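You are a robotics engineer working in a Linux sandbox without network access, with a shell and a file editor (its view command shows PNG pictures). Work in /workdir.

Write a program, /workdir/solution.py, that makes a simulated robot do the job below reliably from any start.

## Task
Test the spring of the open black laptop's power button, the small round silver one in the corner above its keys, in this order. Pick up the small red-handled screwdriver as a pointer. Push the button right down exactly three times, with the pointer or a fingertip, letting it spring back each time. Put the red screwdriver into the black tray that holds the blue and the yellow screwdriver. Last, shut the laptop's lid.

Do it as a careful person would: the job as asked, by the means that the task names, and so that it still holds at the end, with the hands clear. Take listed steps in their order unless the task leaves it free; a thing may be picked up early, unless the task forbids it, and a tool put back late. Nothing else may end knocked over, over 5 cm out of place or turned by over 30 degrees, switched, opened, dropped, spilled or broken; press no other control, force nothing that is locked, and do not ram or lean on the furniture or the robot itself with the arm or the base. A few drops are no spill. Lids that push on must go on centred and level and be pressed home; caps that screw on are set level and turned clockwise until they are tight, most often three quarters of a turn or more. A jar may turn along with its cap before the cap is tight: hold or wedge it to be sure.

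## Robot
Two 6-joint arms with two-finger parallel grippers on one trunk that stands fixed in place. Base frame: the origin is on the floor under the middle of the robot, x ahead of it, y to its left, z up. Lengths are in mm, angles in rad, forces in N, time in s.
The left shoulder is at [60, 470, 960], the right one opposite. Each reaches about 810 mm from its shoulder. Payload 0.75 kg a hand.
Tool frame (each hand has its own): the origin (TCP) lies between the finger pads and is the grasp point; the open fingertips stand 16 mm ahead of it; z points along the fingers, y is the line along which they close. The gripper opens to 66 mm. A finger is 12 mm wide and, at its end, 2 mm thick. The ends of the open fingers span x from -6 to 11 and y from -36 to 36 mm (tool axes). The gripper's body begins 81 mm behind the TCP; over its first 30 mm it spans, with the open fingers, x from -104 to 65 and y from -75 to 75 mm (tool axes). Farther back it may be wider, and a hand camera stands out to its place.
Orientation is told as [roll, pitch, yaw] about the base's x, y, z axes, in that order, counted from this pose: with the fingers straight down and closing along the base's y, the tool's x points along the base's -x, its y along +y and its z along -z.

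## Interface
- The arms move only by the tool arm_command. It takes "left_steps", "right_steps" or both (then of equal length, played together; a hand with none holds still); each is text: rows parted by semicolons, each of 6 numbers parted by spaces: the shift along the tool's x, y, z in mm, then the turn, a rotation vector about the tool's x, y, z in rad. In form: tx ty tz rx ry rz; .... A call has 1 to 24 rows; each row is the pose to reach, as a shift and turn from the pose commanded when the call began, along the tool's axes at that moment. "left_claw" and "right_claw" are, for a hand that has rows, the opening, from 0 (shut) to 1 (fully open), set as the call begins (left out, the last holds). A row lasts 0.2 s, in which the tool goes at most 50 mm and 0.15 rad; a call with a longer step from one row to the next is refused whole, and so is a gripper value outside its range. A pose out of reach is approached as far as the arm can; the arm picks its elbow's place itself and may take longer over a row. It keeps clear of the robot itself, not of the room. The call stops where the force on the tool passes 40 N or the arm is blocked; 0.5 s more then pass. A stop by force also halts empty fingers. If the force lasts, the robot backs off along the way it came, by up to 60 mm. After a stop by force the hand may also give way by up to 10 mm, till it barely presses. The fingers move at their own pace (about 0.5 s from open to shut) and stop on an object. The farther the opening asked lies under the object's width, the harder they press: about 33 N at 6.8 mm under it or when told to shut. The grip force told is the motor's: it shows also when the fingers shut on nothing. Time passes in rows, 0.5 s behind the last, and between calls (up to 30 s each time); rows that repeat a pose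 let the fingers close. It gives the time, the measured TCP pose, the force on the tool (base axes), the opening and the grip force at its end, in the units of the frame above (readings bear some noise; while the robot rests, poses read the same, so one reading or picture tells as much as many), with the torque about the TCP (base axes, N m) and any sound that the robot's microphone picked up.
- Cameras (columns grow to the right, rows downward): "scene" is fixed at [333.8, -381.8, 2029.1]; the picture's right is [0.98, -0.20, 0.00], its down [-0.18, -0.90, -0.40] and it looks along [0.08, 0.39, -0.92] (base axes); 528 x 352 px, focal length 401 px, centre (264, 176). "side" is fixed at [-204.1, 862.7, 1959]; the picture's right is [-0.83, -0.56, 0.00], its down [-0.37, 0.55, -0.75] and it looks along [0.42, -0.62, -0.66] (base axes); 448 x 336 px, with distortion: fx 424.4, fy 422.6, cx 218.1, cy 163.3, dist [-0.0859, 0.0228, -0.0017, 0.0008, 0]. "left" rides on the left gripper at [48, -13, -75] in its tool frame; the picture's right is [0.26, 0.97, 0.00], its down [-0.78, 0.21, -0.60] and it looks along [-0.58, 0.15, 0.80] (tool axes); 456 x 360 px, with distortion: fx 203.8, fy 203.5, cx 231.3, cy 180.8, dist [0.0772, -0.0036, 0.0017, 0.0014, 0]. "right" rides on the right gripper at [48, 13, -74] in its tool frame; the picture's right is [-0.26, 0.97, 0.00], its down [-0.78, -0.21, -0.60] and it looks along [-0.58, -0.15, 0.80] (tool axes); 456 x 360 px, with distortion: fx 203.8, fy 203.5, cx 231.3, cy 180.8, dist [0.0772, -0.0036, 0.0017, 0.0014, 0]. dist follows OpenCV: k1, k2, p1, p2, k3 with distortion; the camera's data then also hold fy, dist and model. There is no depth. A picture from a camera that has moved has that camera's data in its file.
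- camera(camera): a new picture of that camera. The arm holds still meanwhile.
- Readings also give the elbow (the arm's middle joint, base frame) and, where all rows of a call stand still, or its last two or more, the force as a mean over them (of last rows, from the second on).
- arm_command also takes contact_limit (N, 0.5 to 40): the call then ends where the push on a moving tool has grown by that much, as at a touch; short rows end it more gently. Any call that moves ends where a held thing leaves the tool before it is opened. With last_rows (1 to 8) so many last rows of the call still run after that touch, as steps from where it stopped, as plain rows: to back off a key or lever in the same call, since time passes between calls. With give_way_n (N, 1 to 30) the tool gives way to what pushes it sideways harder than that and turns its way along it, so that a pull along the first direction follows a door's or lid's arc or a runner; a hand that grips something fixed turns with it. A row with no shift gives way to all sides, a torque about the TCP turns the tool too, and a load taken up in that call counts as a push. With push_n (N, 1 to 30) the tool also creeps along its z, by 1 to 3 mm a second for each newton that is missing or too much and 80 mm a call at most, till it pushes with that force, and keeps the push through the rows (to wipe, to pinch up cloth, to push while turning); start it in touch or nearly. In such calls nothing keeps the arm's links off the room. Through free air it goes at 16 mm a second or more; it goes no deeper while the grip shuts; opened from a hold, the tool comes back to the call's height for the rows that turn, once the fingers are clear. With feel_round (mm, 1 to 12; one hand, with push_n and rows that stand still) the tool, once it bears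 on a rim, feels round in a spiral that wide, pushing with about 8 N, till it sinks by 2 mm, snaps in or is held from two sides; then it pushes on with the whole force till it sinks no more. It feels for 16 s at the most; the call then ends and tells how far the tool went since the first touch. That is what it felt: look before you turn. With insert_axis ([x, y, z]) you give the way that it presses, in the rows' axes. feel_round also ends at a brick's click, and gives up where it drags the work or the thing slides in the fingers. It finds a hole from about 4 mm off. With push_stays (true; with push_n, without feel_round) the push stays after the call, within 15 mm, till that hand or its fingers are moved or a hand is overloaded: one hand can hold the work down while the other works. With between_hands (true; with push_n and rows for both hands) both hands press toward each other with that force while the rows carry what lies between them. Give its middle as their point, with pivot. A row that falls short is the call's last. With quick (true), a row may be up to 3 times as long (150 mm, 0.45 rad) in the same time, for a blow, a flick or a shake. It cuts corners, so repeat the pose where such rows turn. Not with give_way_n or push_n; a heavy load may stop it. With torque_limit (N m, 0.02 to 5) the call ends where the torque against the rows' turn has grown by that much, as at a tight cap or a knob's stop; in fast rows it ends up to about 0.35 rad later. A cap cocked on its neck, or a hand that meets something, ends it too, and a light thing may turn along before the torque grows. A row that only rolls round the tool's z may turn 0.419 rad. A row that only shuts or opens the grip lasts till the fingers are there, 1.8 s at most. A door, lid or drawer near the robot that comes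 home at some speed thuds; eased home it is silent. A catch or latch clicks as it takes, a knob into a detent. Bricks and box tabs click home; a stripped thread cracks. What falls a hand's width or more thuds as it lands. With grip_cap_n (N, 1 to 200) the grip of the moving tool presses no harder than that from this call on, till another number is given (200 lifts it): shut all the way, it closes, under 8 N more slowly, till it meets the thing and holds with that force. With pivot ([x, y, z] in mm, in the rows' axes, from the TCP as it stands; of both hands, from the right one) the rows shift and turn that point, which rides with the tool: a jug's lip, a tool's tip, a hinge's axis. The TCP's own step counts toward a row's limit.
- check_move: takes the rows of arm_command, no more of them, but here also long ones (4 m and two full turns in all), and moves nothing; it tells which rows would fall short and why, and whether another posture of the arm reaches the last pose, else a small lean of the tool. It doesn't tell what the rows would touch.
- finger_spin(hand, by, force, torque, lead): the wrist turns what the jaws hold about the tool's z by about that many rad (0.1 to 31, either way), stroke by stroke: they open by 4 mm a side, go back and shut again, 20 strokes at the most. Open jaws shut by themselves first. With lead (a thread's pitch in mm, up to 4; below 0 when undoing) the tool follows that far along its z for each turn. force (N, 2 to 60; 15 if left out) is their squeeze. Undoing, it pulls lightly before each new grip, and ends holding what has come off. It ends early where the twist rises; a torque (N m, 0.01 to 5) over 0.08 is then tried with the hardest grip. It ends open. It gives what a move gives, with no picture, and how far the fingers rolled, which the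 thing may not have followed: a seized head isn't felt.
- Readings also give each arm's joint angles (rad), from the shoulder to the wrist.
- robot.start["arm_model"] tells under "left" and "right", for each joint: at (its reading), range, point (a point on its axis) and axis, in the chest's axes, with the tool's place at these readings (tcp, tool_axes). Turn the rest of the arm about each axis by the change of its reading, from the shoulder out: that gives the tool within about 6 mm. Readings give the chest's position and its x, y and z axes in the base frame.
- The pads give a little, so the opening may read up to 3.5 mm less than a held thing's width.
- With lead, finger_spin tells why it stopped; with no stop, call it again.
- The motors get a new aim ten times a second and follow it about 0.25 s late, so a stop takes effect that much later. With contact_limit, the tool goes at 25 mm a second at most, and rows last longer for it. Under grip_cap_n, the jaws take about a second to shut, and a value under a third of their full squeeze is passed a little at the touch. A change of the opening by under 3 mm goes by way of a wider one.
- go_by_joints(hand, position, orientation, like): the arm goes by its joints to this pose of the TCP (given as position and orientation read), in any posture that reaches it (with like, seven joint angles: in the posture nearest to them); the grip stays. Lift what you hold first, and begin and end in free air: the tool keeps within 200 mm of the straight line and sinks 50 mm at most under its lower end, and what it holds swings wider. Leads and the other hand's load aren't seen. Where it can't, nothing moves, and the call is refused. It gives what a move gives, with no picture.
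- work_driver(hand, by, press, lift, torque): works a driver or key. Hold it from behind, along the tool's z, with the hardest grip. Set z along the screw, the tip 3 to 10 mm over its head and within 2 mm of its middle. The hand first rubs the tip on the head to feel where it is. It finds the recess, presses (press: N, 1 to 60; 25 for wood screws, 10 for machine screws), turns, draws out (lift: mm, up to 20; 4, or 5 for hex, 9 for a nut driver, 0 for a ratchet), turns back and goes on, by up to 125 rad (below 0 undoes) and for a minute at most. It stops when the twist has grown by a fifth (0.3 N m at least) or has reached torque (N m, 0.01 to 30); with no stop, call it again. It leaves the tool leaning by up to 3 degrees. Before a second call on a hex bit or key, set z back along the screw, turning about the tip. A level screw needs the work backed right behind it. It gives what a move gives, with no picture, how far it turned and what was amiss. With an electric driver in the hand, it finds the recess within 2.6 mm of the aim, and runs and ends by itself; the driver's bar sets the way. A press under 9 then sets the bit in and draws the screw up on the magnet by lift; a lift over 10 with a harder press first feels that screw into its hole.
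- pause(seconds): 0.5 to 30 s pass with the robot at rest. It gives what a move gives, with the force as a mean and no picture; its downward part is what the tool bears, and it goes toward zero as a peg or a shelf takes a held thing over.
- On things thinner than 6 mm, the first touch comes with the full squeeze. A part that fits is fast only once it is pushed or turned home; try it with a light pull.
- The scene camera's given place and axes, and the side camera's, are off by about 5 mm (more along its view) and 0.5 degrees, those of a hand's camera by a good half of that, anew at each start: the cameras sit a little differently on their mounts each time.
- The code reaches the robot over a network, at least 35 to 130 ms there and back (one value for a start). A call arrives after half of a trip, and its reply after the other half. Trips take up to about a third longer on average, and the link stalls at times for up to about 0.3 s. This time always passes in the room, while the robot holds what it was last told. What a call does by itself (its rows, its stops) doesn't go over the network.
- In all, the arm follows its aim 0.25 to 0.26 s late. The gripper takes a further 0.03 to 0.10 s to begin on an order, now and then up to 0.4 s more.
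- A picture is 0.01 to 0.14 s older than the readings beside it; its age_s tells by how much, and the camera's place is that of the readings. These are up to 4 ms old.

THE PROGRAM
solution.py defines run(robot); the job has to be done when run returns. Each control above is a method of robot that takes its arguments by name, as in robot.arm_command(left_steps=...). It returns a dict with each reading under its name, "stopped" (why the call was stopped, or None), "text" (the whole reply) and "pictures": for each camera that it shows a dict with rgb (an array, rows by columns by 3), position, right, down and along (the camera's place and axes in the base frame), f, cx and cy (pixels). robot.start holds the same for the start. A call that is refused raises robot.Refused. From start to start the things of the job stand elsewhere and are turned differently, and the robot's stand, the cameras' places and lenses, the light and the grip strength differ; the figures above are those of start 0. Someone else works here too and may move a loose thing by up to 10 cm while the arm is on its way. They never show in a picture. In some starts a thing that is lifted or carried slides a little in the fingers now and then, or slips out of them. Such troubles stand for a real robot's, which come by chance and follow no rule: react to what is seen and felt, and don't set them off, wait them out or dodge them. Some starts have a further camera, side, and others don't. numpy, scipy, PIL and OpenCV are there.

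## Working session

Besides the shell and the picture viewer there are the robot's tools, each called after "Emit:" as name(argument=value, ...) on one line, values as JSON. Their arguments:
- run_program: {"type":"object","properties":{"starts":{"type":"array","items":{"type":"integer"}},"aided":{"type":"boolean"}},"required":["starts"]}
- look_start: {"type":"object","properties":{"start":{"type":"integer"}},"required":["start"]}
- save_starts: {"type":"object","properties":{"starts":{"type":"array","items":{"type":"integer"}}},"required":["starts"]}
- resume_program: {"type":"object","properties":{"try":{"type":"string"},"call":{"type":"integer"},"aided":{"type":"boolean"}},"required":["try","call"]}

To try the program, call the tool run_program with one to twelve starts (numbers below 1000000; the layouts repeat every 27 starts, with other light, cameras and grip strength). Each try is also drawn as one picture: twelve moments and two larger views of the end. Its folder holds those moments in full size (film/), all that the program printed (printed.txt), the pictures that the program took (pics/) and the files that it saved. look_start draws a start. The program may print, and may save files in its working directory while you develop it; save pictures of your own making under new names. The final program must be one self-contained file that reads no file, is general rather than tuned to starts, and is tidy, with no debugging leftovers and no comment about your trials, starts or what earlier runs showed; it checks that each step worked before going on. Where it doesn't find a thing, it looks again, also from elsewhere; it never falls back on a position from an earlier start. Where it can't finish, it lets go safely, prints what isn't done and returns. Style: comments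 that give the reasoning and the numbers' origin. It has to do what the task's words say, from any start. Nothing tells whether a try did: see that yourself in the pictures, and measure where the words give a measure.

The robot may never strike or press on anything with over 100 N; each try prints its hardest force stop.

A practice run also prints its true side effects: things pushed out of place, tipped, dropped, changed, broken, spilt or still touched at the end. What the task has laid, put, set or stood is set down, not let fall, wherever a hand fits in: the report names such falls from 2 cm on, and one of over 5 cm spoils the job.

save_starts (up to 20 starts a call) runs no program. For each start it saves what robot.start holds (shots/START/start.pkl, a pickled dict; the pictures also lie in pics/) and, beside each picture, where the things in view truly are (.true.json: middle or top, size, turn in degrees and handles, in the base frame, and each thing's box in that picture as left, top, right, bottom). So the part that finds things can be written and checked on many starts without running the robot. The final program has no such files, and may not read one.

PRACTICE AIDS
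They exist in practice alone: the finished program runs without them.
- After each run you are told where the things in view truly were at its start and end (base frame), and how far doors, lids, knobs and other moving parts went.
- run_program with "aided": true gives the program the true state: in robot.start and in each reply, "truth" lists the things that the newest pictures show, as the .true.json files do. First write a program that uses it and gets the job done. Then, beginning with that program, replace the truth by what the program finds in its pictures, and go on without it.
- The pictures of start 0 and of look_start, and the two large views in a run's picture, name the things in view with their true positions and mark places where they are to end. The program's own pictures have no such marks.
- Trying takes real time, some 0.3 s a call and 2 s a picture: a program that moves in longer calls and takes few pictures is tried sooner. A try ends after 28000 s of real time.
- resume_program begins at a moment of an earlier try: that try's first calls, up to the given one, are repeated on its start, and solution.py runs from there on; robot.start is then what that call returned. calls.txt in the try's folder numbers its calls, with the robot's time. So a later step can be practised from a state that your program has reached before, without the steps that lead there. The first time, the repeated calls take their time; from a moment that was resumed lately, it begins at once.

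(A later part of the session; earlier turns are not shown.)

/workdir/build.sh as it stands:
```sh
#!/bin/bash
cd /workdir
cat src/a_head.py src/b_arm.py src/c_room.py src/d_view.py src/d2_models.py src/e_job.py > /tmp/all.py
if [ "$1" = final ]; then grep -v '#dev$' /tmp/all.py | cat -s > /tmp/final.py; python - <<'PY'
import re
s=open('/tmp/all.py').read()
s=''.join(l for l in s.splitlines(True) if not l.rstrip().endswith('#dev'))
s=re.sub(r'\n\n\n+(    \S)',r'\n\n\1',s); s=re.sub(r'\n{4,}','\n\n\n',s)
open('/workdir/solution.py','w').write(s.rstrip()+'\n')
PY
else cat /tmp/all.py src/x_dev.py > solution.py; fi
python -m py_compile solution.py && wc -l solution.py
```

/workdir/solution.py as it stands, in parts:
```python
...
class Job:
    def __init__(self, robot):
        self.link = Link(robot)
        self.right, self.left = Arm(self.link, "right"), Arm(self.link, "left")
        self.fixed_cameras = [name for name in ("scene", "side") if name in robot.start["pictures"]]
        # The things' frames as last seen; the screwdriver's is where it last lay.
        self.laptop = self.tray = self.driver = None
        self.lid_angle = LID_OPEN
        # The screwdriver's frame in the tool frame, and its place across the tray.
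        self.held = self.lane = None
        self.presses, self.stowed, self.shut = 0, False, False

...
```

```bash
cd /workdir && export OMP_NUM_THREADS=1 OPENBLAS_NUM_THREADS=1; for r in runs/024_*; do echo "== $r $(grep -c . $r/notes.txt) cams: $(ls $r/pics | grep -c side)"; grep -E "pointer \(|pressed|missed|SETBACK|wide|thud|fetch|stowed|search|reach|stopp|lanes" $r/notes.txt | cut -c1-90 | tr '\n' ';'; echo; done; python tr.py '024*'
```

```text
== runs/024_start42 123 cams: 16
[6] lanes [np.float64(15.0), np.float64(-36.0)];[25] pointer (61 28 -35 9.79);[28] pointer (61 25 -30 9.89);[37] pressed 1 [0.5 1.1 0.7];[40] pressed 2 [0.4 1.9 1. ];[44] pressed 3 [-2.3 -1.5  0.6];[67] stowed 0.67;[83]    !! None ['heard: thud'];
== runs/024_start44 170 cams: 24
[6] lanes [np.float64(-12.0), np.float64(39.0)];[17]    wide fit 0.46 0.48;[41] pointer (61 25 -35 9.44);[42]    !! stopped in row 10 (right hand): the held thing left the tool; the commanded pos;[42] SETBACK the red screwdriver has slipped out of the fingers False [ 445.8 -446.7 1000.;[66] pointer (61 25 -40 10.14);[71] pointer (61 25 -35 9.11);[79] pressed 1 [ 1.  -0.3  0.7];[84] pressed 2 [-1.9  1.4  0.5];[87] pressed 3 [-2.1 -0.1  0.6];[109] stowed 0.58;
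== runs/024_start45 124 cams: 16
[6] lanes [np.float64(-12.0), np.float64(42.0)];[28] pointer (61 28 -30 8.73);[33] pointer (61 28 -35 10.20);[42] pressed 1 [1.4 0.2 0.9];[46] pressed 2 [-1.6 -1.7  0.6];[49] pressed 3 [-1.3 -3.1  0.5];[71] stowed 0.68;
== runs/024_start48 137 cams: 18
[6] lanes [np.float64(18.0), np.float64(-33.0)];[12]    wide fit 0.12 0.28;[12]    search 0.28 [ 542.2 -435.5  882.9];[33] pointer (61 25 -30 10.42);[37] pointer (61 25 -35 12.34);[46] pressed 1 [ 0.2 -1.   0.9];[51] pressed 2 [-3.3 -3.4  1.2];[55] pressed 3 [ 0.2 -0.7  0.2];[77] stowed 0.70;
== runs/024_start50 127 cams: 18
[6] lanes [np.float64(-12.0), np.float64(39.0)];[23] pointer (64 25 -35 10.17);[26] pointer (61 28 -35 10.37);[35] pressed 1 [-0.9 -0.3  0.6];[38] pressed 2 [-0.1  0.8  0.6];[41] pressed 3 [-0.8  1.2  0.9];[66] stowed 0.69;
== runs/024_start51 126 cams: 18
[6] lanes [np.float64(-12.0), np.float64(42.0)];[26] pointer (61 28 -35 10.52);[29] pointer (61 28 -35 11.05);[38] pressed 1 [0.7 1.3 0.4];[42] pressed 2 [-2.9 -2.9  0.4];[46] pressed 3 [-2.  0.  1.];[68] stowed 0.66;
== runs/024_start52 119 cams: 16
[6] lanes [np.float64(18.0), np.float64(-33.0)];[23] pointer (61 28 -35 10.36);[28] pointer (61 28 -35 10.54);[36] pressed 1 [1.9 0.4 0.6];[40] pressed 2 [-2.8 -1.6 -0.2];[44] pressed 3 [ 2.  -0.6  0.5];[67] stowed 0.63;
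== runs/024_start65 128 cams: 18
[6] lanes [np.float64(15.0), np.float64(-33.0)];[12]    wide fit 0.11 0.35;[12]    search 0.37 [ 521.8 -429.   865.4];[31] pointer (55 34 -50 9.68);[35] pointer (52 34 -50 10.37);[44] pressed 1 [ 1.8 -1.1 -0. ];[48] pressed 2 [0.7 0.2 0.1];[52] pressed 3 [-0.4 -2.   0.9];[74] stowed 0.59;
== runs/024_start67 117 cams: 16
[6] lanes [np.float64(-12.0), np.float64(39.0)];[23] pointer (61 28 -30 10.21);[28] pointer (61 28 -30 10.28);[37] pressed 1 [0.6 0.1 0.6];[40] pressed 2 [1.2 1.2 0.5];[44] pressed 3 [-2.9 -1.2  0.4];[65] stowed 0.61;
== runs/024_start69 141 cams: 20
[6] lanes [np.float64(15.0), np.float64(-33.0)];[27] pointer (61 28 -35 10.38);[32] pointer (61 25 -30 10.17);[41] pressed 1 [0.3 2.2 0.7];[45] pressed 2 [-3.  -1.3  0.7];[48] pressed 3 [-1.4 -1.4  0.9];[73] stowed 0.63;
024_start42 59:RED [-94  99   3]; 67:RED [-1  5  1]; 67:screwd [ 0 -3  0]; 67:tray [ 0 -3  0]; 67:screwd [-1  3  0]; 91:lid [-102   -8 -105]
024_start44 17:RED [-14 -58   0]; 45:RED [ 7 20  0]; 103:RED [-19 220   3]; 131:lid [-102   -8 -105]
024_start45 65:RED [-151  158    4]; 71:RED [0 5 0]; 71:tray [0 2 0]; 93:lid [-101   -9 -105]
024_start48 12:RED [  2 -54   0]; 70:RED [-150  168    3]; 77:RED [1 2 1]; 77:screwd [2 8 0]; 99:lid [-101   -9 -105]
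024_start50 58:RED [-60 188   3]; 66:RED [0 4 1]; 66:screwd [-1 -3  0]; 66:tray [ 0 -2  0]; 66:screwd [ 0 -9  0]; 92:lid [-101   -8 -105]
024_start51 61:RED [-57 183   4]; 68:tray [2 2 0]; 95:lid [-102   -8 -105]
024_start52 59:RED [-123  149    5]; 67:RED [ 9 38 -1]; 69:RED [-10 -39   0]; 69:RED [10 39  0]; 70:RED [-10 -39   0]; 70:RED [10 39  0]; 73:RED [-10 -39   0]; 89:lid [-101   -8 -105]; 89:RED [10 39  0]; 90:RED [-10 -39   0]; 90:RED [10 39  0]
024_start65 12:RED [ 94 -41   0]; 68:RED [-46 168   6]; 74:RED [ 1  3 -2]; 74:screwd [ 1 12  0]; 74:tray [1 4 0]; 74:screwd [ 1 10  0]; 96:lid [-102   -8 -105]
024_start67 59:RED [-111  208    4]; 65:RED [-1  2  0]; 65:screwd [ 1 -3  0]; 65:tray [ 2 -4  0]; 86:lid [-101   -9 -105]
024_start69 65:RED [-93 100   4]; 73:screwd [ 0 -2  0]; 73:tray [ 1 -3  0]; 73:RED [-5 42  0]; 75:RED [  6 -42   0]; 75:RED [-6 42  0]; 76:RED [  6 -42   0]; 76:RED [-6 42  0]; 79:RED [  6 -42   0]; 103:lid [-101   -8 -105]; 103:RED [-6 42  0]; 104:RED [  6 -42   0]; 104:RED [-6 42  0]
```

```bash
cd /workdir && for s in $(ls shots | sort -n); do ls shots/$s/pics | grep -q side || echo -n "$s "; done; echo; cat > sm.sh <<'E'
#!/bin/bash
# short account of runs: sm.sh '025*'
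cd /workdir; export OMP_NUM_THREADS=1 OPENBLAS_NUM_THREADS=1
for r in runs/$1; do echo -n "${r#runs/} side:$(ls $r/pics | grep -c side) "; grep -E "missed|SETBACK|wide|fetch|search|reach|pointer \(|grip False|21.00 [0-9.-]*\)|look_at|heard: [^c]|click, " $r/notes.txt | sed -E 's/ +/ /g; s/the red screwdriver has //' | awk '/look_at/{n++; if(n<=2) next} /pointer/{p=$0; next} {printf "%s; ", substr($0,1,70)} END{print p}'; done
python - "$1" <<'P'
import sys,glob,re,numpy as np
for tag in ('held','locate the laptop','locate the red screwdriver','locate the tray','stowed','inspect','sight the laptop','sight the tray','sight the red screwdriver'):
    v=[]
    for f in glob.glob(f'/workdir/runs/{sys.argv[1]}/notes.txt'):
        v+=[(float(m),f.split('/')[-2][9:]) for m in re.findall(r'\] +'+tag+r' (-?[\d.]+)',open(f).read())]
    v.sort(); 
    if tag=='sight the laptop': print('  shut max',[x for x in v if x[0]<.3][-1:],end=''); v=[x for x in v if x[0]>=.3]
    print('  '+tag,len(v),' '.join('%.2f@%s'%x for x in v[:4]))
P
E
chmod +x sm.sh; ./sm.sh '024*'
```

```text
024_start42 side:16 [83] !! None ['heard: thud']; [28] pointer (61 25 -30 9.89)
024_start44 side:24 [17] wide fit 0.46 0.48; [21] look_at [ 448.3 -468.1 892.3] 300 75 0; [42] SETBACK slipped out of the fingers False [ 445.8 -446.7 1000. ]; [46] look_at [ 448.1 -466.6 891.9] 300 75 0; [107] look_at [ 443.6 -270.5 883.8] 300 75 0; [71] pointer (61 25 -35 9.11)
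024_start45 side:16 [33] pointer (61 28 -35 10.20)
024_start48 side:18 [12] wide fit 0.12 0.28; [12] search 0.28 [ 542.2 -435.5 882.9]; [74] look_at [ 486.3 -261.6 881.3] 300 75 0; [37] pointer (61 25 -35 12.34)
024_start50 side:18 [26] pointer (61 28 -35 10.37)
024_start51 side:18 [29] pointer (61 28 -35 11.05)
024_start52 side:16 [28] pointer (61 28 -35 10.54)
024_start65 side:18 [12] wide fit 0.11 0.35; [12] search 0.37 [ 521.8 -429. 865.4]; [35] pointer (52 34 -50 10.37)
024_start67 side:16 [28] pointer (61 28 -30 10.28)
024_start69 side:20 [32] pointer (61 25 -30 10.17)
  held 125 0.44@44 0.45@44 0.46@44 0.49@69
  locate the laptop 72 0.44@44 0.45@67 0.47@44 0.47@65
  locate the red screwdriver 42 0.28@48 0.35@65 0.48@44 0.53@44
  locate the tray 49 0.12@44 0.21@52 0.34@50 0.34@51
  stowed 10 0.58@44 0.59@65 0.61@67 0.63@52
  inspect 20 0.50@65 0.51@65 0.51@69 0.52@44
  shut max [(0.1, '69')]  sight the laptop 45 0.42@51 0.43@51 0.45@69 0.45@69
  sight the tray 10 0.57@50 0.62@67 0.65@48 0.65@52
  sight the red screwdriver 19 0.20@44 0.26@44 0.32@48 0.41@44
```

```bash
cd /workdir && ls shots/0/pics; grep -vE "stroke|held |travel" runs/024_start44/notes.txt | sed -n '5,62p' | cut -c1-130; grep -A3 -B6 "tray 0.21" runs/024_start52/notes.txt | cut -c1-150;  grep -A3 -B6 "tray 0.12" runs/024_start44/notes.txt | cut -c1-150
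```

```text
000_left.json
000_left.png
000_left.true.json
000_right.json
000_right.png
000_right.true.json
000_scene.json
000_scene.png
000_scene.true.json
000_side.json
000_side.png
000_side.true.json
[6] lanes [np.float64(-12.0), np.float64(39.0)]
[8] sight the red screwdriver 0.41 [ 621.1 -183.2  886.2] 104.99
[8] look_at [ 470. -250.  880.] 300 75 0
[12] sight the red screwdriver 0.41 [ 621.  -183.2  886.2] 104.86
[12] sight the red screwdriver 0.69 [ 451.3 -369.1  888.8] -82.00
[12]    grip True (35.00 0 0 0 30.00 26.00)
[14] homing 100 t=59 at [ 456.3 -404.   996.4] err [ 0.1 -0.2  0.4] ang 0.2 qerr [ 0  2 -3  0  2  0] bias [ 0  4 -5 -2 -2 -1] F [-
[15]    locate the red screwdriver 0.63 [ 456.8 -366.8  889.2] [ -0.   -0.9 -82.2]
[15]    locate the tray 0.12 [ 441.8 -279.2  875.6] [-0.  -3.1  8.1]
[15]    grip True (35.00 0 0 0 30.00 29.42)
[15]    off 6.00
[16] homing 30 t=62 at [ 461.7 -401.8  929.1] err [ 0.2 -0.3 -0.3] ang 0.3 qerr [-1  1  1 -2 -5 -4] bias [ 0  4 -6 -2  0  1] F [1.
[17]    wide fit 0.46 0.48
[17]    locate the red screwdriver 0.48 [ 441.7 -423.6  891.7] [ -0.3  -0.8 -81.5]
[17]    grip True (35.00 0 0 0 30.00 32.01)
[17]    off 58.50
[21] sight the red screwdriver 0.20 [ 373.9 -285.2  886.2] -83.58
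[21] look_at [ 448.3 -468.1  892.3] 300 75 0
[24] sight the red screwdriver 0.65 [ 433.3 -425.2  891.8] -82.74
[24]    grip True (35.00 0 0 0 30.00 26.00)
[26] homing 100 t=82 at [ 437.3 -460.3  994.8] err [-0.5 -0.4 -1.2] ang 0.3 qerr [-1  3  0  0  1  0] bias [ 2  6 -5 -7 -1  2] F [-
[27]    locate the red screwdriver 0.63 [ 441.5 -424.4  888.7] [  0.2  -1.  -81.8]
[27]    grip True (35.00 0 0 0 30.00 28.88)
[27]    off 10.11
[28] homing 30 t=85 at [ 445.1 -459.2  927.7] err [-1.4 -0.1 -1.2] ang 0.2 qerr [-1 -2  5  0 -7 -2] bias [ 2  7 -7 -7  2  2] F [0.
[29]    locate the red screwdriver 0.56 [ 441.6 -422.6  891.3] [  0.2  -0.3 -81.5]
[29]    grip True (35.00 0 0 0 30.00 31.03)
[29]    off 3.02
[30] homing 12 t=87 at [ 446.4 -457.7  912.1] err [-0.4 -0.4 -0.9] ang 0.2 qerr [ 0  0  1  0 -3 -1] bias [ 2  7 -7 -7  3  2] F [2.
[31]    locate the red screwdriver 0.53 [ 441.4 -422.1  892.1] [  0.3   0.1 -81.4]
[31]    grip True (35.00 0 0 0 30.00 31.58)
[31]    off 1.21
[36] down t=94 at [ 443.9 -456.4  896.1] err [-2.7  0.3 -5.5] ang 1.4 qerr [ 2 15 -2  0 12  2] bias [ 2  7 -8 -7  3  2] F [-11.6, 
[37] shut t=96 at [ 446.1 -455.9  896. ] err [-0.5  0.8 -5.6] ang 1.1 qerr [ 2 19 -7  0  8  2] bias [ 2  7 -8 -7  3  2] F [-5.7, -
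[41] sight the laptop 0.52 [481.9 -68.3 905.3] 3.84
[41] pointer (61 25 -35 9.44)
[42] SETBACK the red screwdriver has slipped out of the fingers False [ 445.8 -446.7 1000. ]
[46] sight the red screwdriver 0.26 [ 445.9 -397.3  886.2] -90.61
[46] look_at [ 448.1 -466.6  891.9] 300 75 0
[49] sight the red screwdriver 0.64 [ 437.1 -407.7  894.1] -81.21
[49]    grip True (35.00 0 0 0 30.00 26.00)
[51] homing 100 t=125 at [ 441.6 -444.   995. ] err [-0.8 -1.7 -1. ] ang 0.7 qerr [-1  4 -2 -5  5  7] bias [ 4 14 -8 -7  1 -1] F [
[52]    locate the red screwdriver 0.62 [ 446.5 -404.9  889.8] [  0.   -1.3 -79.6]
[52]    grip True (35.00 0 0 0 30.00 30.27)
[52]    off 13.69
[53] homing 30 t=128 at [ 452.7 -439.1  929. ] err [-0.1  0.2 -1.3] ang 0.2 qerr [ 1  2  0  2 -2  3] bias [ 3 14 -8 -8  2 -2] F [1
[54]    locate the red screwdriver 0.57 [ 446.5 -402.9  893. ] [  0.3   0.1 -79.4]
[54]    grip True (35.00 0 0 0 30.00 32.56)
[54]    off 2.44
[55] homing 12 t=130 at [ 452.7 -438.2  913.5] err [-0.2 -0.9 -1.1] ang 0.5 qerr [ 1  5 -4 -7  4  1] bias [ 3 12 -7 -8  1 -2] F [0
[56]    locate the red screwdriver 0.55 [ 446.5 -402.3  893. ] [ -0.2   0.5 -79.3]
[56]    grip True (35.00 0 0 0 30.00 32.54)
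[56]    off 1.67
[61] down t=137 at [ 450.6 -436.4  896.3] err [-2.4  0.3 -6.2] ang 1.3 qerr [ 1 17 -1  0  7 -4] bias [ 3 11 -8 -8  1 -2] F [-6.5, 
[62] shut t=139 at [ 452.4 -436.   896.2] err [-0.6  0.7 -6.3] ang 1.2 qerr [ 1 22 -8  2  7 -5] bias [ 3 11 -8 -8  1 -2] F [-8.4, 
[66] sight the laptop 0.52 [482.9 -67.3 904. ] 3.92
[66] pointer (61 25 -40 10.14)
[70] homing 110 t=162 at [ 427.4 -145.8  991. ] err [ 0.2  0.  -3.2] ang 1.0 qerr [  4   4  -2 -11 -13  -2] bias [ 2  9 -7 -3  6 -
[6] lanes [np.float64(18.0), np.float64(-33.0)]
[8] sight the red screwdriver 0.66 [ 541.6 -359.4  886.3] -34.81
[8]    grip True (35.00 0 0 0 30.00 21.69)
[8] travel right 2 -30.73 [ 570.4 -379.4  996. ]
[9] homing 100 t=43 at [ 568.2 -378.9  994.1] err [-2.2  0.5 -1.9] ang 0.4 qerr [ 2 -3 14 -2 -3  6] bias [ 0  1 -3 -1 -3  0] F [-16.3, -2.7, -4.0] gap
[10]    locate the red screwdriver 0.67 [ 539.8 -366.1  886.6] [ -0.3   0.3 -34. ]
[10]    locate the tray 0.21 [ 482.7 -254.8  874.5] [-0.4  0.1 -8.5]
[10]    grip True (35.00 0 0 0 30.00 26.12)
[10]    off 7.35
[11] homing 30 t=46 at [ 569.9 -385.   925.2] err [ 1.   0.7 -0.9] ang 0.5 qerr [-2  3 -1  7 -5 -1] bias [ 1  0 -2 -1 -1  1] F [3.8, 0.2, 5.9] gap 30.
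[12] sight the red screwdriver 0.41 [ 621.  -183.2  886.2] 104.86
[12] sight the red screwdriver 0.69 [ 451.3 -369.1  888.8] -82.00
[12]    grip True (35.00 0 0 0 30.00 26.00)
[12] travel right 2 -52.67 [ 456.2 -403.8  996. ]
[14] homing 100 t=59 at [ 456.3 -404.   996.4] err [ 0.1 -0.2  0.4] ang 0.2 qerr [ 0  2 -3  0  2  0] bias [ 0  4 -5 -2 -2 -1] F [-13.3, -1.7, -3.5] ga
[15]    locate the red screwdriver 0.63 [ 456.8 -366.8  889.2] [ -0.   -0.9 -82.2]
[15]    locate the tray 0.12 [ 441.8 -279.2  875.6] [-0.  -3.1  8.1]
[15]    grip True (35.00 0 0 0 30.00 29.42)
[15]    off 6.00
[16] homing 30 t=62 at [ 461.7 -401.8  929.1] err [ 0.2 -0.3 -0.3] ang 0.3 qerr [-1  1  1 -2 -5 -4] bias [ 0  4 -6 -2  0  1] F [1.9, -0.6, 6.1] gap 30
```

```bash
cd /workdir && ./build.sh && python - <<'E'
s=open('/workdir/solution.py').read()
s=s.replace('for name in ("scene", "side") if','for name in ("scene",) if')
open('/workdir/solution.py','w').write(s)
E
```

```text
1488 solution.py
```

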